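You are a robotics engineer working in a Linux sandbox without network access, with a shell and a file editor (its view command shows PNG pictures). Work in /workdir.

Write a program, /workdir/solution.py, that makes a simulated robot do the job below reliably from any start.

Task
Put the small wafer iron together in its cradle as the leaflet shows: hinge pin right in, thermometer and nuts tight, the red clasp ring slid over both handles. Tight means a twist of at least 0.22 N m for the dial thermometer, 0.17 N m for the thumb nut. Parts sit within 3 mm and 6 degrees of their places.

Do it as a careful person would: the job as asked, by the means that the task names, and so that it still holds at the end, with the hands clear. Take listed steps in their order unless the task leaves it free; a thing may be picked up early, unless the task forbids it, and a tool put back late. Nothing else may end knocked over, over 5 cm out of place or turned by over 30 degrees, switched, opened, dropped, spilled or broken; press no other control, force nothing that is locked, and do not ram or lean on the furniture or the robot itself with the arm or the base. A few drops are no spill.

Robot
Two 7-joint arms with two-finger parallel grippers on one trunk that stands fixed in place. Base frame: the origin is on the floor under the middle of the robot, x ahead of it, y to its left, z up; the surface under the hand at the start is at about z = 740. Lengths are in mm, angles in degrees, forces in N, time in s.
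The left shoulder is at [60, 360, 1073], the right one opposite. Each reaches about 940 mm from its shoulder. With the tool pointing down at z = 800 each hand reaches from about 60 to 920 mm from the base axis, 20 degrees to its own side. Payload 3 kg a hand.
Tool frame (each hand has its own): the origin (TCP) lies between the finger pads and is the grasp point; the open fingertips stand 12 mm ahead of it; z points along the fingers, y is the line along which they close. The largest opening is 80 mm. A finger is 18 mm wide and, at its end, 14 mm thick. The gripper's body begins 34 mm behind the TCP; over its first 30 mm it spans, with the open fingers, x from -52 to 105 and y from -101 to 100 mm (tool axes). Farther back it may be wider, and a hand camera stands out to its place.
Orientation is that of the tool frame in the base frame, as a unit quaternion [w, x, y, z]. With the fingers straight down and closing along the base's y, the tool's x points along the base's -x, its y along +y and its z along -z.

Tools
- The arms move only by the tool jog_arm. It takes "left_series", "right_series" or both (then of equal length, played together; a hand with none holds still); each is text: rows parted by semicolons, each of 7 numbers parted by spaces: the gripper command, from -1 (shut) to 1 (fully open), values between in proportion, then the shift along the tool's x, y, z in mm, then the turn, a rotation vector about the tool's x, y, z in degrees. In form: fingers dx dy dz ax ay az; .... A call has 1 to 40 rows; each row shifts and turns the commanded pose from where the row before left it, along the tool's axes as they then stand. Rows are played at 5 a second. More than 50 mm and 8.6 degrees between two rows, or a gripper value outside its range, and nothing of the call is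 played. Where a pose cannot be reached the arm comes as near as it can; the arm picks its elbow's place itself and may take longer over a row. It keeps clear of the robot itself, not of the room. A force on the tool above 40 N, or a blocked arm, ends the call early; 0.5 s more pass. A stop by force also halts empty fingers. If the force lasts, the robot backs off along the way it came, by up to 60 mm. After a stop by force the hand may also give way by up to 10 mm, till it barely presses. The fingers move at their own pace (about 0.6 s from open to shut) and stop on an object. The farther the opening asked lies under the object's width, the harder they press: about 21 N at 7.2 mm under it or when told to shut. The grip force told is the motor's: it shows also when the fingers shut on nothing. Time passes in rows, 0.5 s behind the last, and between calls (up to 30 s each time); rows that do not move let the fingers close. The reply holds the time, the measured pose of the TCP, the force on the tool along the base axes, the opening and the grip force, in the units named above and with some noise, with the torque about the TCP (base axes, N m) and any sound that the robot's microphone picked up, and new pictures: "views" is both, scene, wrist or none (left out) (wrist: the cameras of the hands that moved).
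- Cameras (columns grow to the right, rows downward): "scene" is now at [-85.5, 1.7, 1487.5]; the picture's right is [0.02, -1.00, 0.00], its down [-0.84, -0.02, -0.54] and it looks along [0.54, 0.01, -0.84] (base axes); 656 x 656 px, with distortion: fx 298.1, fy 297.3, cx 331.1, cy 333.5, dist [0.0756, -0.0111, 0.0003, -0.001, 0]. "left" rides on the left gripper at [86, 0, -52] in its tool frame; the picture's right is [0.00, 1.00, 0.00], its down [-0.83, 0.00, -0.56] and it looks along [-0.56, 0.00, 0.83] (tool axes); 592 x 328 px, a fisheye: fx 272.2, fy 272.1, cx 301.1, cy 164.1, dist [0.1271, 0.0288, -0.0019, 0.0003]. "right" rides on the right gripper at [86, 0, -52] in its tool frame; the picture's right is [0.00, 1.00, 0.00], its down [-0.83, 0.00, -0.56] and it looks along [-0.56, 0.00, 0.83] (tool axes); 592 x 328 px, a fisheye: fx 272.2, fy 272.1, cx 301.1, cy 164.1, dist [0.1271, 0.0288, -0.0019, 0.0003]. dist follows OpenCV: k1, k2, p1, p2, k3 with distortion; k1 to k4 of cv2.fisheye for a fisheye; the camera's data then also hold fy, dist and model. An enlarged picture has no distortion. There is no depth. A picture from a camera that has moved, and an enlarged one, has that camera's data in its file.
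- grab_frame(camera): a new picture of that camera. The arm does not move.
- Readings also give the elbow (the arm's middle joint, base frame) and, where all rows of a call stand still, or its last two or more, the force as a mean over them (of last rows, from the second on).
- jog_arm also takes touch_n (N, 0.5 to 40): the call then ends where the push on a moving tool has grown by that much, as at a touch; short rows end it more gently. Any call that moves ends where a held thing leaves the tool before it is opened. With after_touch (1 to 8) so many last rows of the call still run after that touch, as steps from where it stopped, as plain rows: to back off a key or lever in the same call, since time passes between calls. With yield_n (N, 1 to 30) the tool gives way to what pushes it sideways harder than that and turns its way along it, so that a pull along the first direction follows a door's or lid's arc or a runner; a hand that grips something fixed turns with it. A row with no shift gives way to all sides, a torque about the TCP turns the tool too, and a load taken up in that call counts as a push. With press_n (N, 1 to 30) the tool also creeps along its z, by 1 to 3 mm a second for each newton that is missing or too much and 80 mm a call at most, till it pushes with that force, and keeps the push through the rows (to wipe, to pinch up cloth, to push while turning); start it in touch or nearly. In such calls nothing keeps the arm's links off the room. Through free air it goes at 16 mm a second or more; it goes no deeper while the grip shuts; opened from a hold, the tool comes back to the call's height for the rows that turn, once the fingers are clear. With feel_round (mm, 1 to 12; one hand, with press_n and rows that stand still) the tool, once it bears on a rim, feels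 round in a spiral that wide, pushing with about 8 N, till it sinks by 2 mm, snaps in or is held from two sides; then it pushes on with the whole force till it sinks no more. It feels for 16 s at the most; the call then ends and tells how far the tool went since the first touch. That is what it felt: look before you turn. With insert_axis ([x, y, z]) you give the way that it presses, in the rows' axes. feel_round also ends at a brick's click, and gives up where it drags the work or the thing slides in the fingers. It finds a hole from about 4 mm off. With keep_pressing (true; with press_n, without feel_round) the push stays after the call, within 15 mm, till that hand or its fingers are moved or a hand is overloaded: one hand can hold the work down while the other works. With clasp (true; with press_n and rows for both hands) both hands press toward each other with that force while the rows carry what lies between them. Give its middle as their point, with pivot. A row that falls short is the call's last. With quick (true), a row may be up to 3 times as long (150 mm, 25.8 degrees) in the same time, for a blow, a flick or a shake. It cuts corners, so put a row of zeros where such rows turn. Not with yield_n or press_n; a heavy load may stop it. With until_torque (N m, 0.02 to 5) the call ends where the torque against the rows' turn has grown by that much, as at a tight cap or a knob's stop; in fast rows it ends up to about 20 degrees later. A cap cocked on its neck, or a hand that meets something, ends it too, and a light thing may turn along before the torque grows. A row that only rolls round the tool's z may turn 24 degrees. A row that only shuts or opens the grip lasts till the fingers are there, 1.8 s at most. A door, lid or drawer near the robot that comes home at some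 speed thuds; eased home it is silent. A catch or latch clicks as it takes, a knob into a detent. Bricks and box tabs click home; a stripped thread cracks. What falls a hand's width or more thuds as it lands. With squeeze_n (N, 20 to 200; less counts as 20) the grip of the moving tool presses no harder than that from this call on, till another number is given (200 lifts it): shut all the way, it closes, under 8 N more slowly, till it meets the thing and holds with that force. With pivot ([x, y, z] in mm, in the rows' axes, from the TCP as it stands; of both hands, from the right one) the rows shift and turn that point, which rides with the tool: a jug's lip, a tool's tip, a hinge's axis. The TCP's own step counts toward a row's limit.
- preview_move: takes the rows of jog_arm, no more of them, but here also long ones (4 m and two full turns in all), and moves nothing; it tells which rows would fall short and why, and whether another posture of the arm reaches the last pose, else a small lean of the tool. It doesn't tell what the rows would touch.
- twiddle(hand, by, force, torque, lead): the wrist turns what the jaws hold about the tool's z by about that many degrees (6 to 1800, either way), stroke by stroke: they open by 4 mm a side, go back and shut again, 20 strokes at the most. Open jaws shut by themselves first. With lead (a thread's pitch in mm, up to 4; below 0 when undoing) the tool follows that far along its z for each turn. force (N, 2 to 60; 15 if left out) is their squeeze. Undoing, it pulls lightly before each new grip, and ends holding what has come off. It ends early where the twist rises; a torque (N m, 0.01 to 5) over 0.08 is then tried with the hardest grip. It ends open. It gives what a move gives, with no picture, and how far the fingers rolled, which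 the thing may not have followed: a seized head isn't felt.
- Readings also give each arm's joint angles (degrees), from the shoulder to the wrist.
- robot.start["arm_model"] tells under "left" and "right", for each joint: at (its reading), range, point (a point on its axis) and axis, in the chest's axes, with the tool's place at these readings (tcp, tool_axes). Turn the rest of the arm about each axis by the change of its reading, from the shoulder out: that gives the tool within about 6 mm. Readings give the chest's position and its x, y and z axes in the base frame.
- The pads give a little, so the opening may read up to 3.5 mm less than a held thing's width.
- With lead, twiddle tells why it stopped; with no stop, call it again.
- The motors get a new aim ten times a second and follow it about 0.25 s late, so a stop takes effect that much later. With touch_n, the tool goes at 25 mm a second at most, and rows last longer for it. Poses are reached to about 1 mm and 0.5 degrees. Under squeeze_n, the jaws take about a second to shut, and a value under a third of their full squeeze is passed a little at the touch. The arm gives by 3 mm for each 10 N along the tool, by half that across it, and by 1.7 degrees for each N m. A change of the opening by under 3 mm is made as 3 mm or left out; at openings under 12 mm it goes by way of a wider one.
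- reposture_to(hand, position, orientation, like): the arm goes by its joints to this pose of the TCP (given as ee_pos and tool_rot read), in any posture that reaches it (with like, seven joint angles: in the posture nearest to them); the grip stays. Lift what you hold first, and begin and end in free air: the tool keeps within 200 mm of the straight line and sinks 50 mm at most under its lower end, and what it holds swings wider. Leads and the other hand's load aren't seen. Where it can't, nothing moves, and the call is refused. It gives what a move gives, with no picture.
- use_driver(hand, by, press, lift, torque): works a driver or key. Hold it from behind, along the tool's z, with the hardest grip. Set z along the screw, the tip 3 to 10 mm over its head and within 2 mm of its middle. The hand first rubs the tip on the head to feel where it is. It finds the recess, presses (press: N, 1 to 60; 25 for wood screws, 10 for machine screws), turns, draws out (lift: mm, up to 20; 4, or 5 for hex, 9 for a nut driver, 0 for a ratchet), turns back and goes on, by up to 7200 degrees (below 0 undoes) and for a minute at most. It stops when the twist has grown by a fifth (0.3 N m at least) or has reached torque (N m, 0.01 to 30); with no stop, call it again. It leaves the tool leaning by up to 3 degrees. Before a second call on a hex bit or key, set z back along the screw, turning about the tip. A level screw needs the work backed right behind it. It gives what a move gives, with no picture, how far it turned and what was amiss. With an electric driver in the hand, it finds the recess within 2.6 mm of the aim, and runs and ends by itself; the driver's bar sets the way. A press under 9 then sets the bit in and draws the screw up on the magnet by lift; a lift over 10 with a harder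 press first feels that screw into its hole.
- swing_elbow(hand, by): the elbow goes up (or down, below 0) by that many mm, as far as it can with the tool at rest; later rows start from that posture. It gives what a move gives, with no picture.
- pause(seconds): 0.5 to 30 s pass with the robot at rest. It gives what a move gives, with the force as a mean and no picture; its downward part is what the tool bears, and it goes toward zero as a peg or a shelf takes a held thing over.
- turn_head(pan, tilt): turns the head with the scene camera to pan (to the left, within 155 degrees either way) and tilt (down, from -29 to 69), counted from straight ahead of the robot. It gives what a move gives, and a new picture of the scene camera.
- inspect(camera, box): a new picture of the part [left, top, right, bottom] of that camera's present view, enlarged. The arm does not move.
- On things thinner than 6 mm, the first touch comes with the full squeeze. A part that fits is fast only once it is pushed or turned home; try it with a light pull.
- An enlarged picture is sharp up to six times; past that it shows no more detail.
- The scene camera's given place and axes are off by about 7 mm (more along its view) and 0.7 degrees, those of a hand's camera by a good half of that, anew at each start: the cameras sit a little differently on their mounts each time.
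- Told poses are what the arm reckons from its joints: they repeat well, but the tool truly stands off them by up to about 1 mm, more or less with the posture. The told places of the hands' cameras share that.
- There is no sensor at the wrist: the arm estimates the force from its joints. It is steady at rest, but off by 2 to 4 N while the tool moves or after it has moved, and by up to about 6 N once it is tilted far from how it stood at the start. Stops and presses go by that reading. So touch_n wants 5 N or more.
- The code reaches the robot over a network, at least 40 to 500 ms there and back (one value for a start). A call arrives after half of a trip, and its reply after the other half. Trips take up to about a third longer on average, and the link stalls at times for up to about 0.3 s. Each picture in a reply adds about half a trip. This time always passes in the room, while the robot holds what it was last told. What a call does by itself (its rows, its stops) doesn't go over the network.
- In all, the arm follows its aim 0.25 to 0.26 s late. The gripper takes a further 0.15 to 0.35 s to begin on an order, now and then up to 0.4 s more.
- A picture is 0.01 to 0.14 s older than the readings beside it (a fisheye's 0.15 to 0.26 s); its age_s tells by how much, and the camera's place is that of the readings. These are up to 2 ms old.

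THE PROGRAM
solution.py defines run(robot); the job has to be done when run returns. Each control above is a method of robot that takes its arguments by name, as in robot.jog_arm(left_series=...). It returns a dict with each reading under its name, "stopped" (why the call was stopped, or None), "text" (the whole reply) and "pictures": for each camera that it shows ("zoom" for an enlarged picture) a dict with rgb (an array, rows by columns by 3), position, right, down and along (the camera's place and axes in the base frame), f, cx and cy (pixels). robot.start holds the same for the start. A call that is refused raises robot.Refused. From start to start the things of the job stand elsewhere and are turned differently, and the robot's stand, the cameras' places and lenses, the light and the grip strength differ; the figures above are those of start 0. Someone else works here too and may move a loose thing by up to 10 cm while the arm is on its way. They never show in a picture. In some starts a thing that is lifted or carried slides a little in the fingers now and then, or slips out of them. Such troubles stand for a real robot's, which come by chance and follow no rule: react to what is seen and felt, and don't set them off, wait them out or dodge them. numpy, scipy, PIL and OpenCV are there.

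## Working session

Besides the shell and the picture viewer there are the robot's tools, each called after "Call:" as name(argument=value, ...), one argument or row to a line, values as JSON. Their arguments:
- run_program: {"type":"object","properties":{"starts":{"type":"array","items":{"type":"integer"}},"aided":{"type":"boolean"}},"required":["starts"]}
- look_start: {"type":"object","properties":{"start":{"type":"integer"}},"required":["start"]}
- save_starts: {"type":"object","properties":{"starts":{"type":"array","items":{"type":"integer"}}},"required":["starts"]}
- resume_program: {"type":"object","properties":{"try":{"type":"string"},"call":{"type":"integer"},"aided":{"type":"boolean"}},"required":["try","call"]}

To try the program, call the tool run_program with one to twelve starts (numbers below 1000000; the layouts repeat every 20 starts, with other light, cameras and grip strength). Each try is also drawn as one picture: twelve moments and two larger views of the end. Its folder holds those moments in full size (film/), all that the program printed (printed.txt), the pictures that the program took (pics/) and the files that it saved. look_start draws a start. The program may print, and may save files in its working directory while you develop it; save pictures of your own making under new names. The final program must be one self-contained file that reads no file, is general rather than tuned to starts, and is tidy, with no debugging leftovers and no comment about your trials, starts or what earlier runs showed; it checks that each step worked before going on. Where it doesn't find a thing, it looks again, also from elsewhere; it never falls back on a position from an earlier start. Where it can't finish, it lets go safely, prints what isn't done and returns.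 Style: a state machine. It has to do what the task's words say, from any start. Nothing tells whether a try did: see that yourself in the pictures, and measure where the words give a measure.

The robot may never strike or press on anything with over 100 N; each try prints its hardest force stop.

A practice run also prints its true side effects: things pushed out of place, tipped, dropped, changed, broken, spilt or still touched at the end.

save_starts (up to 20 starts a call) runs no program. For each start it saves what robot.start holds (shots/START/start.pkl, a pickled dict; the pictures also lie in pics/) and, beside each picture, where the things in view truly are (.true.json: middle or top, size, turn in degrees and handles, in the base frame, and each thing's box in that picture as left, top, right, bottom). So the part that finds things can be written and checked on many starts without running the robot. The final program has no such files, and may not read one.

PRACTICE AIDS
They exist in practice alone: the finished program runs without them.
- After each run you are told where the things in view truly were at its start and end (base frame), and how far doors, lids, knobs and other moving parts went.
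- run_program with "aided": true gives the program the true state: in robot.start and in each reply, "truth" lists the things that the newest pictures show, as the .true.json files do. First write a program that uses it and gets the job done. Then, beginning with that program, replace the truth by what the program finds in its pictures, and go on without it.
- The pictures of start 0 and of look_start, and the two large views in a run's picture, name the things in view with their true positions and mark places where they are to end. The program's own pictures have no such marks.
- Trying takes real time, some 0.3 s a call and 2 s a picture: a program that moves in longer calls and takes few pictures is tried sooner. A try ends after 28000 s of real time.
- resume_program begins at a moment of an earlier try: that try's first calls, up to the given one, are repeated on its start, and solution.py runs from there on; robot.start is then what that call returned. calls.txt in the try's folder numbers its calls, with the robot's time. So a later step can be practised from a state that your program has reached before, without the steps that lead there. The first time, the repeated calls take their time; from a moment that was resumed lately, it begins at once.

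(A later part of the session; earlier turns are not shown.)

```bash
cd /workdir; cat dev/g8.py; echo ------; cat dev/d2.py; echo ------; cat dev/log.py; echo -----; cat dev/ofl.py; echo ----; cat dev/resume.sh; cat dev/_resume.py | head -50; cat dev/h1.py
```

```text
from g6 import *
C={(t,n):c for k in (0,1) for t,n,c in pickle.load(open(f'/tmp/cands{k}.pkl','rb'))}
def disp(P,A,B): return norm(apply(A,P.cloud)-apply(B,P.cloud),axis=1)
for d in D:
    P=PARTS[d['part']]; c=C[d['t'],d['n']]; eye=d['mount'][:3,3]
    cnt=lambda H:len(P.edges.at(H).visible(eye)); N=cnt(d['held'])
    b=max(c,key=lambda x:(x[0]-0.35)*min(1,cnt(x[5])/N/0.9)-0.02*np.hypot(x[2]/3,x[3]/8)-disp(P,x[5],d['held']).max()/300)
    e=disp(P,b[5],d['res']).max()
    if e>1.2:
        print(d['t'],d['n'],d['k'],P.name,'diff',e.round(1),'old',(P.middle(d['res'])-P.middle(d['held'])).round(1),rotation_of(d['res']@inv(d['held']))[1].round(1),'new',(P.middle(b[5])-P.middle(d['held'])).round(1),rotation_of(b[5]@inv(d['held']))[1].round(1),round(b[0],2),cnt(b[5]),N)
------
from ofl import *
t='034_start101'; V=[view(t,n) for n in (48,49)]
body=lathe([(21.4,15),(21.5,22.3),(20.2,24)],2.5,creases=[0,2])+lathe([(15.2,0),(15.2,11)],2.5,creases=[0,1])
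P=Part('thermometer',[(lathe([(21,21.3),(20.3,24)],2.5),'pale')],body+rim(18.35,24,count=40)+rim(3.2,0,-1),hull=[circle(15,0,32)],twins=spins(15))
T=P.lying(pose(turn=(0,180,0)),np.array([701,-247,740.]))
T,m=refine(P,V,T,[8,8,0.3,0.1,0.1,0.1],1.9); print(pp(T),m)
cv2.imwrite('/tmp/m.png',np.vstack([np.hstack([show(v,[(P,T,m,None)],750,0.6,raw) for v in V]) for raw in (True,False)]))
------
import pickle, time, traceback, os
np.set_printoptions(precision=2,suppress=True,linewidth=200)
LOGF=open('log.txt','a'); NV=[0]; JOB=[None]; KEEP={}; MS=[]; LASTV=[None]
def log(*a):
    print(*a,file=LOGF); LOGF.flush()
def pp(T): return f'{T[:3,3].round(1)} r{rotation_of(T).round(1)}'
_View=View.__init__
def _vi(self,picture,camera,wood,tool=None,focus=1.0):
    _View(self,picture,camera,wood,tool,focus); NV[0]+=1; self.n=NV[0]; LASTV[0]=self
    with open('views.pkl','ab') as f: pickle.dump(dict(n=self.n,png=cv2.imencode('.jpg',self.rgb[...,::-1],[1,97,cv2.IMWRITE_JPEG_SAMPLING_FACTOR,cv2.IMWRITE_JPEG_SAMPLING_FACTOR_444])[1],f=picture['f'],cx=picture['cx'],cy=picture['cy'],camera=camera,wood=wood,tool=tool,focus=focus),f)
View.__init__=_vi
_adjust=adjust; QUIET=[0]
def adjust(part,views,to_camera,spread,reach,screens=0):
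    x,m=_adjust(part,views,to_camera,spread,reach,screens); MS.append(m)
    if not QUIET[0]:
        log('    fit',part.name,[v.n for v in views],np.round(x[:13],2),round(m,2))
        with open('fits.pkl','ab') as f:
            for v in views: pickle.dump((v.n,part.name,m,v.outline(screens+part.edges,to_camera(x,v))[1].astype(np.float32),v.camera@to_camera(x,v)),f)
    return x,m
_tr=track
def track(part,view,guess,last,screens):
    QUIET[0]=1; t=time.process_time(); T,m=_tr(part,view,guess,last,screens); QUIET[0]=0; views=[view]
    log('    track',part.name,[v.n for v in views],(T-guess)[:3,3],rotation_of(T@inv(guess)),round(m,2),f'{time.process_time()-t:.1f}s')
    with open('fits.pkl','ab') as f:
        for v in views: pickle.dump((v.n,'T'+part.name,m,v.outline(screens.unseen()+part.edges.at(T),inv(v.camera))[1].astype(np.float32),T),f)
    return T,m
_ts=Bench.take_stock
def _take(self,view,hand=()):
    QUIET[0]=1; t=time.process_time(); _ts(self,view,hand); QUIET[0]=0
    log('    stock',view.n,f'{time.process_time()-t:.1f}s',' '.join(f'{t.part.name}({t.part.middle(t.pose)[0]:.0f},{t.part.middle(t.pose)[1]:.0f} {t.trust:.2f})' for t in self.things))
Bench.take_stock=_take
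_pm=Job.best_plan
def _bp(self,*a,**k):
    t=time.process_time(); p=_pm(self,*a,**k)
    f=lambda T:f'{T[:3,3].round(0)} yaw {yaw_of(T):.0f} sw {swing_of(T)[:2].round(0)}'
    log('    plan',self.step.part.name,f'{time.process_time()-t:.1f}s',p and f'{p.arm.side} {p.price:.1f} open {p.opening} take {f(p.take)} put {f(p.put)}')
    return p
Job.best_plan=_bp
_rf=refine; BATCH=[None]
def refine(part,views,guess,spread,reach=5.0,screens=None):
    if BATCH[0] is None or QUIET[0]: return _rf(part,views,guess,spread,reach,screens)
    if part not in PARTS.values(): return _rf(part,views,guess,spread,reach,screens)
    QUIET[0]=1; T,m=_rf(part,views,guess,spread,reach,screens); QUIET[0]=0
    BATCH[0].append((m,T,part,views,screens)); return T,m
def batched(f):
    def g(self,*a):
        BATCH[0]=[]
        try: return f(self,*a)
        finally:
            B,BATCH[0]=BATCH[0],None
            if B:
                m,T,part,views,screens=max(B,key=lambda b:b[0])
                extra=np.round(self.way_to_go(T),1) if f.__name__=='locate' else ''
                log('    best',part.name,[v.n for v in views],part.middle(T).round(1),'z',T[:3,2].round(2),round(m,2),'of',np.round(sorted(b[0] for b in B)[::-1][1:4],2),extra)
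                with open('fits.pkl','ab') as o:
                    for v in views: pickle.dump((v.n,part.name,m,v.outline(screens.unseen()+part.edges.at(T),inv(v.camera))[1].astype(np.float32),T),o)
    g.__name__=f.__name__; return g
_g=Job.gauge
def gauge(self):
    h=self.held; QUIET[0]=1
    try: r=_g(self)
    finally: QUIET[0]=0
    P=self.step.part; log('    gauge',P.name,[NV[0]],(P.middle(self.held)-P.middle(h)).round(1),rotation_of(self.held@inv(h)).round(1),round(max(MS[-30:]),2))
    v=LASTV[0]
    with open('fits.pkl','ab') as o: pickle.dump((v.n,P.name,max(MS[-30:]),v.outline(sum(fingers(v.tool,self.arm.width)).unseen()+P.edges.at(v.tool@self.held),inv(v.camera))[1].astype(np.float32),v.tool@self.held),o)
    return r
Job.gauge=gauge
Job.measure=batched(Job.measure); Job.locate=batched(Job.locate)
class Spy:
    def __init__(s,r): s.r=r; s.start=r.start; s.Refused=r.Refused; s.n=0
    def __getattr__(s,name):
        def call(**k):
            s.n+=1; r=getattr(s.r,name)(**k)
            s.last=r
            if name in('twiddle','reposture_to'):
                log(f'  #{s.n} t={r["clock"]:.0f}',name,k,'|',extra(r))
            return r
        return call
VERBOSE=True
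def extra(r): return ' | '.join(l for l in r['text'].split('\n') if not l.startswith(('clock','left_','right_','chest','head','left joints','right joints')))[:600]
_play=Arm.play
def _pl(self,poses,**o):
    st=_play(self,poses,**o); r=self.robot.last; g=poses[-1]
    if o or st or VERBOSE:
        log(f'  #{self.robot.n} t={r["clock"]:.0f} {self.side[0]} n{len(poses)}',*([o] if o else []),self.tcp[:3,3],'err',self.tcp[:3,3]-g[:3,3],rotation_of(self.tcp@inv(g)).round(1),'F',np.array(r[self.side+'_wrist_force']),'J',np.round(self.joints).astype(int),'w',self.width,r[self.side+'_finger_force'],extra(r))
    return st
Arm.play=_pl
MAXTROUBLE=5
def drive(job,state,until=None):
    while state:
        log(f'== {state.__name__} {job.step.part.name if job.step else ""} (call {job.robot.n})')
        if until and until(job,state): return state
        t=time.process_time()
        try: state=state()
        except Exception as e:
            log('!! trouble',e if isinstance(e,(Trouble,job.robot.Refused)) else traceback.format_exc()); isinstance(e,Trouble) or print('EXC',repr(e)); print(f'[{job.robot.n}]',end=' '); state=job.after(state,e)
        snap(job,state)
        if max(job.setbacks.values(),default=0)>MAXTROUBLE: print('dev stop',job.robot.n); return None
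PARTS={p.name:p for p in (LOWER,PLATE,PIN,COVER,DIAL,SPACER,GRIP,NUT,RING,BOARD,LEAFLET)}
import io, base64, zlib
def snap(job,state):
    os.makedirs('snap',exist_ok=True)
    if state is None: return
    class P(pickle.Pickler):
        def persistent_id(s,o):
            if isinstance(o,Part): return ('part',o.name)
            if isinstance(o,Spy): return ('robot',)
            if getattr(o,'__self__',None) is job: return ('state',o.__name__)
            if isinstance(o,np.ndarray) and o.dtype==np.uint8 and o.ndim==3: return ('img',o.shape)
            if isinstance(o,type) and o.__name__ in globals() and globals()[o.__name__] is o: return ('cls',o.__name__)
        def reducer_override(s,o):
            if isinstance(o,tuple) and hasattr(o,'_fields'): return (type(o),tuple(o))
            return NotImplemented
    b=io.BytesIO()
    try: P(b).dump((job.__dict__,state.__name__,NV[0],job.robot.n))
    except Exception as e: log('snap failed',repr(e)); return
    os.path.exists(f'snap/{job.robot.n}.pkl') or open(f'snap/{job.robot.n}.pkl','wb').write(b.getvalue())
def unsnap(text,robot):
    class U(pickle.Unpickler):
        def persistent_load(s,k):
            return PARTS[k[1]] if k[0]=='part' else getattr(job,k[1]) if k[0]=='state' else robot if k[0]=='robot' else np.zeros(k[1],np.uint8) if k[0]=='img' else globals()[k[1]]
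    job=Job.__new__(Job)
    d,name,NV[0],robot.n=U(io.BytesIO(zlib.decompress(base64.b64decode(text)))).load()
    job.__dict__.update(d)
    return job,getattr(job,name)
RESUME=None; HOOK=None; POST=False
def post(job):
    b=job.bench; job.step=b.steps[-1]; p=RING.middle(b.seat(job.step)); job.use(job.arms[1]); log('== post')
    for lean in (-35,-25,-15):
        tool=viewpoint(p,140,bearing(b.bases[PLATE][:3,1]),42,lean)
        if job.arm.reaches(tool) and clearance(tool,hand_boxes(0,80),b.cloud())>10:
            job.travel(tool); v=job.arm.look(p,60); job.locate(v); break
    job.use(None)
def run(robot):
    if RESUME: job,state=unsnap(RESUME,Spy(robot))
    else: job=Job(Spy(robot)); state=job.find_iron
    try:
        if HOOK: state=HOOK(job,state)
        drive(job,state)
        if POST and job.bench and all(st.done for st in job.bench.steps): post(job)
    except Exception: log(traceback.format_exc()); print(traceback.format_exc()[-600:])
-----
# offline helpers on logged runs
import sys,pickle,cv2,numpy as np,time
sys.path.insert(0,'/workdir/dev')
from sol import *
import vw
np.set_printoptions(precision=2,suppress=True,linewidth=200)
PARTS={p.name:p for p in (LOWER,PLATE,PIN,COVER,DIAL,SPACER,GRIP,NUT,RING,BOARD,LEAFLET)}
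def pp(T): return f'{T[:3,3].round(1)} r{rotation_of(T).round(1)}'
_c={}
def view(t,n):
    if t not in _c: _c[t]=vw.load(t)
    v=_c[t][0][n]
    w=View(dict(rgb=cv2.imdecode(v['png'],1)[...,::-1].copy(),f=v['f'],cx=v['cx'],cy=v['cy']),v['camera'],v['wood'],v['tool'],v['focus']); w.n=n; w.raw=v
    return w
def fitpose(t,n,name):
    view(t,n); return [f[4] for f in _c[t][1] if f[0]==n and f[1]==name][-1]
class Dummy: n=0
def job_at(t,call):
    import sol
    class U(pickle.Unpickler):
        def persistent_load(s,k):
            return PARTS[k[1]] if k[0]=='part' else k[1] if k[0]=='state' else Dummy() if k[0]=='robot' else np.zeros(k[1],np.uint8) if k[0]=='img' else getattr(sol,k[1])
    d,name,_,_=U(open(f'/workdir/runs/{t}/snap/{call}.pkl','rb')).load()
    job=Job.__new__(Job); job.__dict__.update(d); return job
def show(v,items,size=520,crop=1.0,raw=False):
    fits=[(v.n,f'{part.name}{i}',m,v.outline((scr.unseen() if scr else 0)+part.edges.at(T),inv(v.camera))[1],None) for i,(part,T,m,scr) in enumerate(items)]
    return vw.tile(v.raw,fits,size,raw,crop)
----
#!/bin/bash
# usage: resume.sh TRY CALL [extra dev files]
cd /workdir; t=$1; c=$2; shift; shift
python3 -c "
import zlib,base64
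open('dev/_resume.py','w').write('RESUME=%r\n'%base64.b64encode(zlib.compress(open('runs/$t/snap/$c.pkl','rb').read())).decode())"
dev/build.sh log.py _resume.py "$@"
RESUME='eJzlWglYFEcWZmAGEFiPqIkaJehGFxHwQMWDoVuNgAwghygaDM7RQ89kmBm6e0REFEEuHRG1TfCKikeiRtYjHqDY460RFTUaNfEWDagBdT3WA7b6AkUYhsTs57db33zdXVWvqt/769Xfr6omRbjoYncrJrkmk65GEaaT6QgSFaSTYUahFIvDyYmg2EauwUmjzTAsjswgw3rOJIEsKkCtgQyuUiCkUahBlARJ52K1pERgtMdRnUGjQDDS+KHWEKdP9IyR6zDEM86gIVRSDJMmkkanGAyR67Q4gRnkBLmQNIoYSdJop1WwIgtJiVU6OUIgIzPJcNJVIpDYpJNoG6NIQSTqEbqJtXIQmZ3F1toYBT5kSEhIYA1IzEViRZCy7BEdWANDYOaWMpm9H8yFSVBNq67FaYOM9nodriJUOi2Jtkbb0q9G27/+4i6gKy864VPZLkyTYCWdnBewXYkwVSxKmGm94PiMACp5IsUqVAW9XP/gTLAMhlhFFLoEc6/W9k/ZCadWQOQT25i8oEjo5IZT58beu842Fkk1Om2smda89PPp6j3EwiiI641iWguUpD8cb8MYZ7SWTwE57PRikJaAXCLIKdK4OiWdixewdUKFCm/IXCH7Tpc+buvbln5mglizl0OH5vVN8OgaQ0n7RYIqL07zOJ0C0YBRV6pwFEkEziSSxiIxOOkPHe3bo3zKT9VGGyxWBtxPFRdLBgcIgkOtJTaZtCMa6MYGbYMqSIQZjBIpw7vOSFrYYxQ0QFSUMSezgloi2dTtxK3r1KqxQ37OcxsL/7O6VW51TSW0gfr1edXSblDwPp8fRzpEQBvtf+425vAFakHbH9KFz4IoZeRJr5OgnUdu39zZmRXQGqfKRZ6OEpOV2VTFGanUyQ04ibY02uJyqUaKAedFu4ywX/f3wFTVxUoIWBMOpk+CTqdoZAw7Aez71/k66tyQpzutjVsBWx0r9zU5XRWzToXq4hCz+HB6UrzGdtHtvHqsW+XDengCXN+eN7IpM2FOfk89ObY/NLde+0bwsSHkerNa9twRbne3ppJ6erxX+c3xk6iC7aXQJIUeWkJ74ukE+O4Gr0sb1JOoVtMylz0Fo8nLMW47YyZcVZyT5jlJT/FyfH8nSkCyVEswipi8ITT5ScbLM6ygrKYY7RZfZCeZLaHD4g3mmjPKep1ljVq8nlXe6wDbXJSgUhAomH3e7DuMNlJVnEUjO3h5eL7f1VV7+JHlMePLeRsLW+f3P7MjYjCPWWMj2yzM7HR6RKsC1OQPD6TblZwwyFARavvmdwR1qCVPJ8ah0b81hXItnZuYO0fnaDdLmZyx4lYizKAxOMHEWF0+30ImL7gQM3m0s7KWyY8U7ZprW+VnGZOrgx/lRBAVHC9O5KbUDQuZnJdubwysEPaXQlxvjJeg8HvJ461lwWcebEBD0NFv8jcabs5/px5ofW3OoEe+Tz4sDcxFK6h5QtNQ9IMbFHTf76PUiWNgQi+rrAFzfdzJ2eM+lblQTx2oozV93aHtmX5FbYq2UdG9/H22DO9DyQ4l9afbDbh2ZSjoBxqbMcdxhMDfZIn/ouPRz2mi7mJK0oXzRI3GNDw6SsDAbTYshnMT2kMucj9fpgP1X0i+pndBvmi8OQ07+vlM+cGfhD4p/lXfp7qS2qGdqXb7bRrEMNy6VHjwgcFHZaDcLrAQbj+SpKzCA0Zmh0VBjJ+1jTI5H9i4dZDtWKr1ep1jliiZKsrZPPkYIF5m2iXOtkzDKU1M45J7rD7K2xCXZ2fDjMbbJbUr8L8+dQ21yzn9btiuAuheGP20hW2X4Q+LtzEWoJnmwHniWtN98/oF0METbe7kAxCIm3naKcIgyKFs13eqtanw7ZjSyi9BuTyhzcF73y6glrUPnTnrfjLUIWpj5tMOUabPN/dL/O2XZOp+iqRF+z6hVN65o/ARAA7Wbav4GmEhODn+fIFBhoAPPiIFMYTIKAygH+rRbPPY8V6Eif0UFbKfojlfW8iOXJDJs2Ote1vEjh5bl1d+e/gO1Vu7WrBHFA4NP6U8d0ddRlnGjpw0F1qHUnxvPDvqzzOOwrEjseV1diQuMFpy7Kg/znJlY+woYt/omnd5YWb6hG3QsNQbR/J2Z9SyIq/BG8bzLGmLSRUqqeY1ktyR2cvaaVQRQ5K51uBXG+Q6gKUTWCo1MmJ13miqfhgjA3x4qLyPev6q6dRP88uP7i9Lo0zGkkMhTi+g7ztvj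5p+fDpU5fHJkG1ALjn22Y4Lu/UQduKiAu3kZpr88TU851wa9DI3Q+hsH0+99Fo0aw6QS/nq2xXbC7uaLPJGM9RYunI5DGM2EGywZ6jRAOCQIVo5SruraDjzVOuvRhFOIHpm+Uk7cwTIvFYp1EsxglQPFYDRcjTo9QjmotdICYQWMQplUhzhKh00ugRQiUo1SrYOR6Tm1wu8NeatrbPaUjmWoLrDlqAI3MOgjTHoSUlnowjREliiBUFnvY7Y+SLUG3CUlDiA6BPFaEKoJQt0RghYjGjA8h0ns40igpnSWfTs1CLgbouj0i8RLZlNh2tqb4BlLfoMsiy8LVAQ2iEuepWWRlfty1eoIbaBehi4N412I2imjDM1hhJb/5mpwXZWXAR+28sitNUBQEmJj3pUg7o2DHPdG5keQukeWqrDwO11gNXhoCBLHcFcxzDXSHA1j6kDYHDCRa6bjGD1QPVpFqjv3oXZe0+4Kbk6UN2aBWptD1QtqP5wZ7asYWyzm4mtI4EiWBxYEhPvHbjsztIwuCm5OnDbvWNw4dZsDp3hD5W4Pt4/L7rnHwLZFtdL5X8Nvi6yevhYji8bybjCTcnV4dv7/XJe9TwOwXeM6UpVPUz+jzA1OqJSrUKDuMRiKv1f4bDXkHrgWA4uE4IHDYSbkqsDt/t/EdxsC8BtQaCGOJmL1kC8Z1zARAc9hsNNydVB+9G75tpObDxIc+0hwLSujw+8BnG2pRCrD753nPA/gy1Yd2mkuN4Fo3cv/wzGVin1NGentru2PsaUVYPpbexZ3hU0A2NXizB+W4O66LZV09FtLagIWNiBNRheByi3HjAHllfqVOky5zhKUdbH9BAsO/k3tS7+beHZxFSYK6d4Ob6+86O5eNa+8EbAqII6HBh1s+vNTMvAen14zSl7q0Xe5V2mhVB8T88fE6vrlCXciWOXM1Nhrpzi5fj6Afm/DJwdG1FfmRReiRdBy/eNE2dZpKzBaKdBpEoNYn5B2+tGaVi/C5XQnkVO2Lz+hZDtCvKbJamnxN7WBkhTkAnvZsspXu5xkt+CNjdKxVZ3Hx7/NT3I1C9+5a5w+5LitKoeHp4TzhTXMKkSCv75SFCUi2W40stPMI345bxoDMpPKgbwO00Dvp0gvEd3PCc+7NBRvPTWaeq2/IPTEYW/Q+PvF97dlEXASzo5lPiu3iTmyzk5KPkL95HVX+hNAlYbqmxx/inrPfnFg4+s69JWck5c0Q0wxWzLrGC3gvevv/3vCXa32a1gWlFAIa2sWUJgYwp6cwJ3kemkGLMBZ86s7FmJL6siP4dMnvvbvQLOnZjyvehB4gPxkhOPYk9tnApz5VAmJ9c7eYC317LHxR7hS+W9crSmdoWfRhaRj8VIknWUW9oDMa/upqWvamo+aY5Zq90ORqOtzjRqFv+pMWfNsn0t1zwA2m6Rj942P1RLnZyh+kmAFIhftN46g8hKgrlyiJf7V6cWzoOy04p9vMf/+LA63jQQKd4dMamg2K98ok/0y7RaaxJ+Bx4X0xxr8A6BIYKMsj9lTQDePfAZ0PKFZ/GhYwOVVEe36O8u3BoqntYx5tmVs1Nhrhzi5cLUFytThpDFv6zdOaFgwGST+KbDgI9lg4q39SVmHRtC1lrj/qSmmWOjRgtwKv16nTUIWGTFG6QYQu/PGG2kWByJ5hqF9JYZqd5MO6GImXBvmb21abP9r73AldpK6HJ5bkG67VEqfvkJlYt75F7sHxlJ54vS4JtsOTSKk9spmVf2TSnse+V89KoV3xlM50uGhJz0jvANWrlefXpywN5XHF9cregBgjbLzPaHqthsJnMujut1BBliFOo1Ui2ztx1KPwA7XFl81rSbnJN0msMHzWV2v3UadvIxAnzvjIDE+Y8cyZwtLrwpPlha/6jlrW9zY0cy7GGuh0XmMw5rRsekcf2LinSVlHXNxeD8iiPUq4HeGy73jvT94N8PTGU702B7rjyZlYNE+dU2q6/Aew/v+wK/vspgWjasMue6T8Tevku72BuSA/a+YIeIurT00eBA0rIhkrib07ClL36p7Q4ScrRys4oA30Hl3vy8zAt+ewLvx4wYuzIV5ss5OWqsavfXg9eu8vHYUbR5/fKoRg+2vp6G7g+WZ1ukIcH4DopoGvpPRZ2qilNXPzwC/HPWmYE1HrowKpI7lJnftt3U8idV0Na1c1fPnBtGhZ+9dIim6HLusCa6DO20ZuJ5aNw8R/eSS8nU1hcfPS8MDYUWcYc42+ENz7/6zLIBN9oqpSoNoiDpbW96H9soisVA8MnsWdvjCCGTyr/ESaOjXKfRsEcBIGc3gv73C0L/mSSZVCfRUZoATwcGGtiQzU9ylCA9/wOivyxs'
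def HOOK(job,state):
    arm,step,bench=job.arm,job.step,job.bench
    def short(): return job.way_to_go(arm.tcp@job.held)[0]-step.thread
    def down(force):
        arm.feel(shifted(arm.aim,(short()+step.thread+10)*bench.entry(step)),force)
    def A(): down(20)
    def C():
        base=arm.aim
        P=[base@pose((r*np.cos(a),r*np.sin(a),0),(0,0,0 if step.part.round else 0.5*r*np.sin(a*0.4))) for k in range(24) for a in [k*np.pi/3] for r in [0.6+k/24*1.0]]
        arm.play(P+[base],press_n=6)
        down(7)
    def B():
        arm.play([arm.aim]*5,press_n=12,feel_round=2); down(7)
    offs=[(1.5,0,0),(0,1.5,0),(-2,0,0),(0,-2.2,0)] if step.part.round else [(1,0,0),(0,1,0),(-1.3,0,0.5),(0,-1.3,-0.5),(0,0,1.5)]
    for order in ((A,C,B),(C,A,B)):
        for off in offs:
            job.carry()
            T=nudged(arm.aim,np.array([off[0],off[1],0,0,0,off[2]]))
            arm.move(raised(T,2),T); 
            t0=job.robot.last['clock']
            down(7); res=[f'first {short():.1f} lat {np.round((job.short_of_seat(0)-arm.tcp)[:2,3],1)}']
            for s in order:
                if short()<3.5: break
                s(); res.append(f'{s.__name__} {short():.1f} lat {np.round((job.short_of_seat(0)-arm.tcp)[:2,3],1)} t{job.robot.last["clock"]-t0:.0f}')
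            print(off,' | '.join(res),flush=True); log('RES',off,' | '.join(res))
            arm.rest(); arm.move(raised(arm.aim,step.run_up-short()),step=4)
    return None
```

```bash
cd /workdir; cat dev/mock.py; cat dev/g6.py
```

```text
# kinematic mock: true perception, random moves and drops; reports planner troubles and hand collisions
import sys,traceback; sys.path.insert(0,'/workdir/dev')
import sol,p1
from p1 import *
class Refused(Exception): pass
def trial(s,seed,pm=0.25,pd=0.08,verbose=False):
    rng=np.random.default_rng(1000*seed+s)
    job=truth_job(s); b=job.bench; W=list(b.things); notes=[]; hold=[None]; seated={}
    job.robot=type('R',(),dict(Refused=Refused))()
    def say(*a):
        notes.append(' '.join(map(str,a)))
        if verbose: print(*a)
    def fixed(): return [apply(T,p.cloud) for p,T in b.assembled()+[(LEAFLET,b.leaflet)]]
    def place(part,xy,rest=None,yaw=None,but=None):
        R=pose(turn=(0,0,rng.uniform(0,360) if yaw is None else yaw))@(part.rests[rng.integers(len(part.rests))] if rest is None else rest)
        if part is PIN: R=pose(turn=(0,0,rng.uniform(0,360)))@part.rests[0]
        T=part.lying(R,np.r_[xy,b.level_at(np.r_[xy,0])])
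        other=np.concatenate(fixed()+[apply(t.pose,t.part.cloud) for t in W if t.part is not BOARD and t is not but])
        other=other[other[:,2]<T[2,3]+60]
        gap=KDTree(other[:,:2]).query(apply(T,part.cloud)[:,:2])[0].min()
        if len({b.level_at(q) for q in apply(T,part.cloud)[::7]})>1: return None
        return T if gap>GAP and apply(T,part.cloud)[:,0].min()>260 else None
    def nearest(part,T): return min((t for t in W if t.part is part),key=lambda t:norm(part.middle(t.pose)-part.middle(T)),default=None)
    def rm(t): W[:]=[x for x in W if x is not t]
    def play(arm,poses,**o):
        cloud=np.concatenate(fixed()+[apply(t.pose,t.part.cloud) for t in W])
        for k,T in enumerate(poses):
            st=arm.stretch(T)
            if not 185<st<712: say('STRETCH',state.__name__,round(st),T[:3,3].round())
            if abs(arm.twist_at(T)[0])>160: say('TWIST',state.__name__,arm.twist_at(T)[0].round())
            if state.__name__ not in('push','tighten','line_up') and not o:
                g=clearance(T,hand_boxes(max(arm.width,arm.opening)+3,max(arm.width,arm.opening)),near(cloud,T[:3,3],330))
                if g<=0: say('HIT',state.__name__,job.step and job.step.part.name,T[:3,3].round()); break
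            if hold[0] and state.__name__ in('grasp','carry','set_down') and not o and T[2,3]>775 and rng.random()<pd/12:
                part,h=hold[0]; xy=part.middle(T@h)[:2]
                for r in range(5,200,3):
                    P=place(part,xy+rng.normal(0,r,2))
                    if P is not None: break
                if P is None: continue
                W.append(Thing(part,P,1)); hold[0]=None; arm.width=0; arm.aim=arm.tcp=T
                say('drop',part.name,part.middle(P)[:2].round(),P[2,:3].round()); return 'left the tool'
        arm.aim=arm.tcp=poses[-1]
        if arm.opening>arm.width and not hold[0]: arm.width=arm.opening
    def set_opening(arm,w):
        arm.opening=float(np.clip(w,0,80))
        if w==0:
            arm.width=job.plan.hold.width-0.5
            if state.__name__=='grasp':
                part=job.step.part; t=nearest(part,job.thing.pose)
                if job.step in seated: hold[0]=(part,inv(arm.tcp)@seated.pop(job.step))
                else: hold[0]=(part,inv(arm.tcp)@t.pose); rm(t)
        else:
            arm.width=arm.opening
            if hold[0]:
                part,h=hold[0]; hold[0]=None
                if state.__name__ in('push','tighten'): seated[job.step]=b.seat(job.step)
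                else:
                    T=arm.tcp@h; T=min((pose(turn=(0,0,0))@T,),key=id) if job.spot is None else job.spot
                    r=min(part.rests,key=lambda r:min(angle_between(tw[:3,:3]@r[2,:3],T[2,:3]) for tw in part.twins))
                    d=min((tw[:3,:3]@r[2,:3] for tw in part.twins),key=lambda u:-u@T[2,:3])
                    ax=np.cross(T[:3,:3]@d,UP); R=pose(turn=unit(ax)*angle_between(T[:3,:3]@d,UP))@T
                    m=part.middle(T); W.append(Thing(part,part.lying(R,np.r_[m[:2],b.level_at(m)]),1))
    def feel(arm,goal,force,step=1.5):
        if state.__name__=='push':
            goal=job.short_of_seat(job.step.thread)
        play(arm,arm.way(arm.aim,goal,10,2),touch_n=1); return 0
    def screw(arm,turns,torque):
        arm.aim=arm.tcp=raised(arm.aim,-job.step.thread); 
        b.bases[PLATE]=b.centred[PLATE]@pose(HINGE,(0,0,rng.choice([-2,2])))@pose(-HINGE)
        set_opening(arm,HOLDS[job.step.part][0].width+8); return job.step.thread,'twist'
    class V:
        def __init__(v,point,span,tool=None): v.point,v.span,v.tool=np.array(point),span,tool; v.eye=apply(tool,MOUNT[:3,3]) if tool is not None else None
    def take_stock(self,v,hand=()):
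        self.things=[t for t in self.things if norm(t.part.middle(t.pose)-v.point)>v.span/2]
        for t in W:
            if norm(t.part.middle(t.pose)-v.point)<v.span*0.55: self.note(Thing(t.part,t.pose,0.8))
    def fit(part,views,guess,*a,**k):
        if job.step in seated: return guess,0.9
        t=nearest(part,guess)
        return (min((t.pose@tw for tw in part.twins),key=lambda T:norm(rotation_of(inv(T)@guess))),0.9) if t and views and norm(part.middle(t.pose)-part.middle(guess))<10 else (guess,0.1)
    Arm.play,Arm.set_opening,Arm.feel,Arm.screw=play,set_opening,feel,screw
    Arm.look=lambda arm,p,s:V(p,s,arm.tcp); Arm.settle=lambda arm,g,a:None; Arm.rest=lambda arm:None; Arm.is_cramped=lambda arm:False; Arm.can_follow=lambda arm,*g:True
    Bench.take_stock=take_stock; sol.refine=fit; sol.examine=fit
    job.head=type('H',(),dict(look=lambda s,p,span:V(p,span+200)))()
    Job.sight=lambda *a:True; Job.gauge=lambda s:0; Job.sight_tips=lambda s:0
    Job.locate=lambda s,v:(b.seat(s.step),0.9 if s.step in seated else 0)
    for a in job.arms: a.width=a.opening=80
    state=job.choose; n=0; t0=time.time(); moved=0
    while state and n<400:
        n+=1
        if state==job.grasp and job.step not in seated and rng.random()<pm and moved<3:
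            t=nearest(job.step.part,job.thing.pose)
            for _ in range(50):
                T=shifted(nudged(t.pose,np.r_[0,0,0,0,0,rng.uniform(-30,30)]),rng.uniform(40,100)*heading(rng.uniform(0,360)))
                P=place(t.part,t.part.middle(T)[:2],T if abs(t.pose[2,:3]).max()>0.999 else None,0,t)
                if P is not None: rm(t); W.append(Thing(t.part,P,1)); moved+=1; say('move',t.part.name,t.part.middle(P)[:2].round()); break
        if state==job.set_down: say('relay',job.step.part.name,f'{job.plan.price:.0f}',job.plan.hold.width,[] if job.spot is None else (job.spot[:2,3].round(),job.spot[2,:3].round(1)))
        if verbose: print('==',state.__name__,job.step and job.step.part.name)
        try: nxt=state()
        except (Trouble,Refused) as e:
            if 'has been moved' not in str(e) and 'slipped out' not in str(e): say('!!',state.__name__,e)
            if 'no hand' in str(e): pickle.dump(([apply(T,p.cloud) for p,T in b.assembled()+[(LEAFLET,b.leaflet)]]+[apply(t.pose,t.part.cloud) for t in W],job.thing.pose),open(f'/tmp/nohand_{s}_{seed}.pkl','wb')); job.setbacks[job.step]+=4
            nxt=job.after(state,e)
        except Exception: say('EXC',traceback.format_exc()[-700:]); break
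        state=nxt
    ok=all(st.done for st in b.steps)
    print(s,seed,'OK' if ok else 'FAIL',f'{time.time()-t0:.0f}s','; '.join(dict.fromkeys(notes))[:1200],flush=True)
    return job
GAP=12
sol.print=lambda *a:None
if __name__=='__main__':
    seed=int(sys.argv[1])
    for s in sys.argv[2:]:
        if s!='-v': trial(int(s),seed,verbose='-v' in sys.argv,**(dict(pm=0,pd=0) if seed==0 else {}))
from ofl import *
D=pickle.load(open('/tmp/gauges.pkl','rb'))
def mk(v):
    w=View(dict(rgb=cv2.imdecode(v['png'],1)[...,::-1].copy(),f=v['f'],cx=v['cx'],cy=v['cy']),v['camera'],v['wood'],v['tool'],v['focus']); w.raw=v; w.n=0; return w
def cands(d,part,view,held0,sags=range(-6,13,3),tips=(0,-4,4,-8,8)):
    out=[]; tcp=view.tool
    for sag,tip,reach in itertools.product(sags,tips,(1.9,4)):
        held=inv(tcp)@raised(tcp@pose(turn=(0,tip,0))@held0,-sag)
        scr=sum(fingers(inv(held),d['width'])).unseen()
        tw,m=adjust(part,[view],lambda x,_:inv(d['mount'])@nudged(held,x),[0.7,0.5,1.5,0.5,4,1],reach,scr)
        H=nudged(held,tw); n=len(view.outline(scr+part.edges,inv(d['mount'])@H)[0])
        out.append((m,n,sag,tip,reach,H))
    return out
if __name__=='__main__':
  for d in D:
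    if (d['t'],d['n']) in [('031_start57',32),('034_start104',33),('034_start111',37),('034_start111',39),('031_start71',85),('034_start107',33)]:
        v=mk(d['raw']); C=cands(d,PIN,v,d['held']); print(d['t'],d['n']); seen=[]
        for m,n,sag,tip,reach,H in sorted(C,key=lambda c:-c[0]):
            tipz=(apply(H,(0,0,70))-apply(d['held'],(0,0,70))); hd=(apply(H,(0,0,5))-apply(d['held'],(0,0,5)))
            if any(norm(tipz-s)<0.7 for s in seen): continue
            seen.append(tipz); print('   ',round(m,2),n,(sag,tip,reach),'tip',tipz.round(1),'head',hd.round(1),rotation_of(H@inv(d['held']))[1].round(1))
            if len(seen)>6: break
```

```bash
cd /workdir; grep -h -A4 "left the tool" runs/03*/log.txt | cut -c1-260 | head -60
```

```text
  #197 t=530 r n25 [ 704.4 -427.7  845.9] err [  63.84 -302.8   -15.11] [ -0.4   0.2 -99.8] F [ 0.7 -0.4  0.4] T [0.02 0.07 0.11] w 0.0 26.9 stopped in row 4 (right hand): the held thing left the tool; the commanded pose is now the measured one
!! trouble the right arm did not get through: stopped in row 4 (right hand): the held thing left the tool; the commanded pose is now the measured one
== recover handle grip (call 197)
  #200 t=534 r n1 [ 704.6 -427.5  846.1] err [0. 0. 0.] [-0. -0. -0.] F [ 0.5 -0.1  0.6] T [-0.01  0.06  0.08] w 35.9 0.3 
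  #201 t=536 r n6 [ 704.5 -427.4  891. ] err [-0.29  0.03 -0.1 ] [-0.  -0.  -0.1] F [0.6 0.6 0.3] T [-0.09  0.06 -0.04] w 35.9 0.0 
== search handle grip (call 201)
--
  #247 t=818 r n13 [ 619.8 -215.3  846.2] err [-21.85 -35.84 -15.17] [ 4.3 -2.2  6.2] F [ 0.6 -1.1  0.2] T [0.19 0.14 0.04] w 0.0 19.9 stopped in row 10 (right hand): the held thing left the tool; the commanded pose is now the measured one
!! trouble the right arm did not get through: stopped in row 10 (right hand): the held thing left the tool; the commanded pose is now the measured one
== recover thumb nut (call 247)
  #250 t=822 r n1 [ 619.8 -215.1  846.2] err [0. 0. 0.] [ 0.  0. -0.] F [0.8 0.2 1.4] T [0.07 0.17 0.1 ] w 28.2 0.1 
  #251 t=823 r n6 [ 618.4 -219.1  890.7] err [ 0.19 -0.64 -0.35] [-0.  0.  0.] F [0.1 0.2 1.5] T [ 0.05  0.03 -0.04] w 28.2 0.0 
== search thumb nut (call 251)
--
  #265 t=849 r n7 [ 577.1 -219.7  781.6] err [-0.45  0.33 -0.08] [-0.1  0.2  0.1] F [ 0.6  1.3 -2.1] T [-0.18 -0.02  0.  ] w 0.0 19.3 stopped in row 7 (right hand): the held thing left the tool; the commanded pose is now the measured one
!! trouble the right arm did not get through: stopped in row 7 (right hand): the held thing left the tool; the commanded pose is now the measured one
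== recover thumb nut (call 265)
  #268 t=852 r n1 [ 577.1 -219.8  781.5] err [0. 0. 0.] [-0. -0. -0.] F [ 0.6  1.3 -2.1] T [-0.18  0.    0.01] w 28.2 0.1 
  #269 t=854 r n6 [ 569.1 -228.2  824.5] err [ 0.13 -0.29 -0.51] [ 0. -0. -0.] F [2.1 1.9 1. ] T [-0.13  0.23  0.  ] w 28.2 0.0 
== search thumb nut (call 269)
--
  #68 t=139 l n7 [ 467.8 -170.8  786.9] err [ 0.28  0.3  -1.05] [-0.   0.2  0.5] F [-2.6  0.2 -1.5] T [-0.24 -0.18 -0.08] w 0.0 27.2 stopped in row 7 (left hand): the held thing left the tool; the commanded pose is now the measured one
!! trouble the left arm did not get through: stopped in row 7 (left hand): the held thing left the tool; the commanded pose is now the measured one
== recover hinge pin (call 68)
  #71 t=142 l n1 [ 467.9 -170.8  786.9] err [0.  0.  0.1] [ 0. -0.  0.] F [-2.6  0.2 -1.5] T [-0.26 -0.18 -0.09] w 22.1 0.0 
  #72 t=144 l n6 [ 467.5 -170.5  832.6] err [-0.22  0.31  0.8 ] [ 0. -0.  0.] F [-1.9  0.5  0.1] T [-0.24 -0.23 -0.1 ] w 22.1 0.1 
== search hinge pin (call 72)
--
  #98 t=196 l n16 [573.3  92.8 830.4] err [-158.15 -129.08    4.38] [21.8  4.3 -0.9] F [-0.2  0.   1. ] J [ -1  30  27 120  -7  33  28] w 0.0 16.8 stopped in row 6 (left hand): the held thing left the tool; the commanded pose is now the measured one
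!! trouble the part has slipped out of the fingers
== recover hinge pin (call 98)
  #101 t=199 l n1 [573.3  93.  830.3] err [-0.1  0.  -0.1] [-0.  0.  0.] F [-1.  0.  1.] J [ -1  30  26 121  -7  33  29] w 22.0 0.1 
  #102 t=201 l n6 [576.9  98.8 874.8] err [ 0.11 -0.58 -0.02] [-0.  0.  0.] F [-1.2 -1.5  0. ] J [ -3  25  29 121  -4  38  27] w 22.0 0.1 
--
  #61 t=107 l n17 [519.1 242.5 856.5] err [-208.51  167.39   26.52] [ 0. -0. -0.] F [ 0.3  0.3 -3. ] J [-21  13  34 142 -15  28  25] w 0.0 31.7 stopped in row 3 (left hand): the held thing left the tool; the commanded pose is now the measured one
!! trouble the part has slipped out of the fingers
== recover upper plate (call 61)
  #64 t=111 l n1 [519.3 242.6 856. ] err [0. 0. 0.] [ 0.  0. -0.] F [-0.9 -0.6 -1.8] J [-21  13  34 142 -16  28  26] w 28.1 0.1 
  #65 t=113 l n6 [518.7 242.1 901.5] err [-0.69 -0.41  0.5 ] [ 0.  0. -0.] F [-2.5  0.1 -0.8] J [-24   5  37 142  -6  34  18] w 28.1 0.0 
--
  #322 t=1242 r n14 [ 742.6 -214.3  820. ] err [0.55 0.48 0.01] [ 0.  -0.   0.1] F [ 2.  -0.9  1.4] J [  23   45  -16   91   36   47 -104] w 0.0 28.5 stopped in row 13 (right hand): the held thing left the tool; the commanded pose is now the measured one
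!! trouble the part has slipped out of the fingers
== recover clasp ring (call 322)
  #325 t=1247 r n1 [ 742.5 -214.   820.1] err [ 0.  -0.1 -0.1] [-0.  0.  0.] F [ 2.2 -1.3  1. ] J [  23   45  -16   91   36   47 -104] w 30.0 0.1 
  #326 t=1249 r n6 [ 742.1 -225.9  863.7] err [-0.3  -0.33  0.04] [-0.  0. -0.] F [ 1.9 -0.5 -0.5] J [  22   40  -17   93   34   50 -103] w 30.0 0.1 
--
  #91 t=192 l n7 [699.7 252.5 787.3] err [ 1.11 -0.94 -0.01] [0.2 0.1 0.4] F [ 0.2 -0.5 -0.2] J [-26  51  40 100 -44  46 -24] w 0.0 23.2 stopped in row 7 (left hand): the held thing left the tool; the commanded pose is now the measured one
!! trouble the part has slipped out of the fingers
== recover heat cover (call 91)
  #94 t=195 l n1 [699.8 252.5 787.3] err [0. 0. 0.] [-0. -0. -0.] F [ 0.1 -0.4 -0.3] J [-26  51  40 100 -44  46 -24] w 37.8 0.0 
  #95 t=197 l n6 [699.6 252.2 832.1] err [-0.31 -0.13 -0.2 ] [ 0.1 -0.1 -0. ] F [ 0.1 -0.8 -0.5] J [-28  46  42 102 -41  48 -26] w 37.8 0.0 
--
  #216 t=571 r n16 [ 572.8 -214.1  860.4] err [ -19.25 -191.39   11.34] [-0.4  0.2  2.9] F [-0.5 -1.7 -0.2] J [-29  24  44 129 -30  36 -56] w 0.0 20.9 heard: thud | stopped in row 6 (right hand): the held thing left the tool; the commanded pose is now the meas
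!! trouble the part has slipped out of the fingers
== recover handle grip (call 216)
  #219 t=575 r n1 [ 573.2 -214.2  860.1] err [0. 0. 0.] [0. 0. 0.] F [-0.4 -1.6 -0.4] J [-29  24  44 129 -30  36 -56] w 35.9 0.1 
  #220 t=576 r n6 [ 572.9 -214.   905.1] err [-0.42 -0.06  0.  ] [-0. -0. -0.] F [-0.4  0.1 -0.5] J [-34  18  49 130 -22  40 -62] w 35.9 0.2 
--
  #301 t=884 l n11 [ 555.7 -121.6  840. ] err [-37.95 -34.69 -22.22] [-0.2  0.2 -4.6] F [-1.6 -0.2 -0.7] J [ 10  52  42  91 -40  54 -28] w 0.0 21.3 stopped in row 7 (left hand): the held thing left the tool; the commanded pose is now the measured one
!! trouble the part has slipped out of the fingers
```

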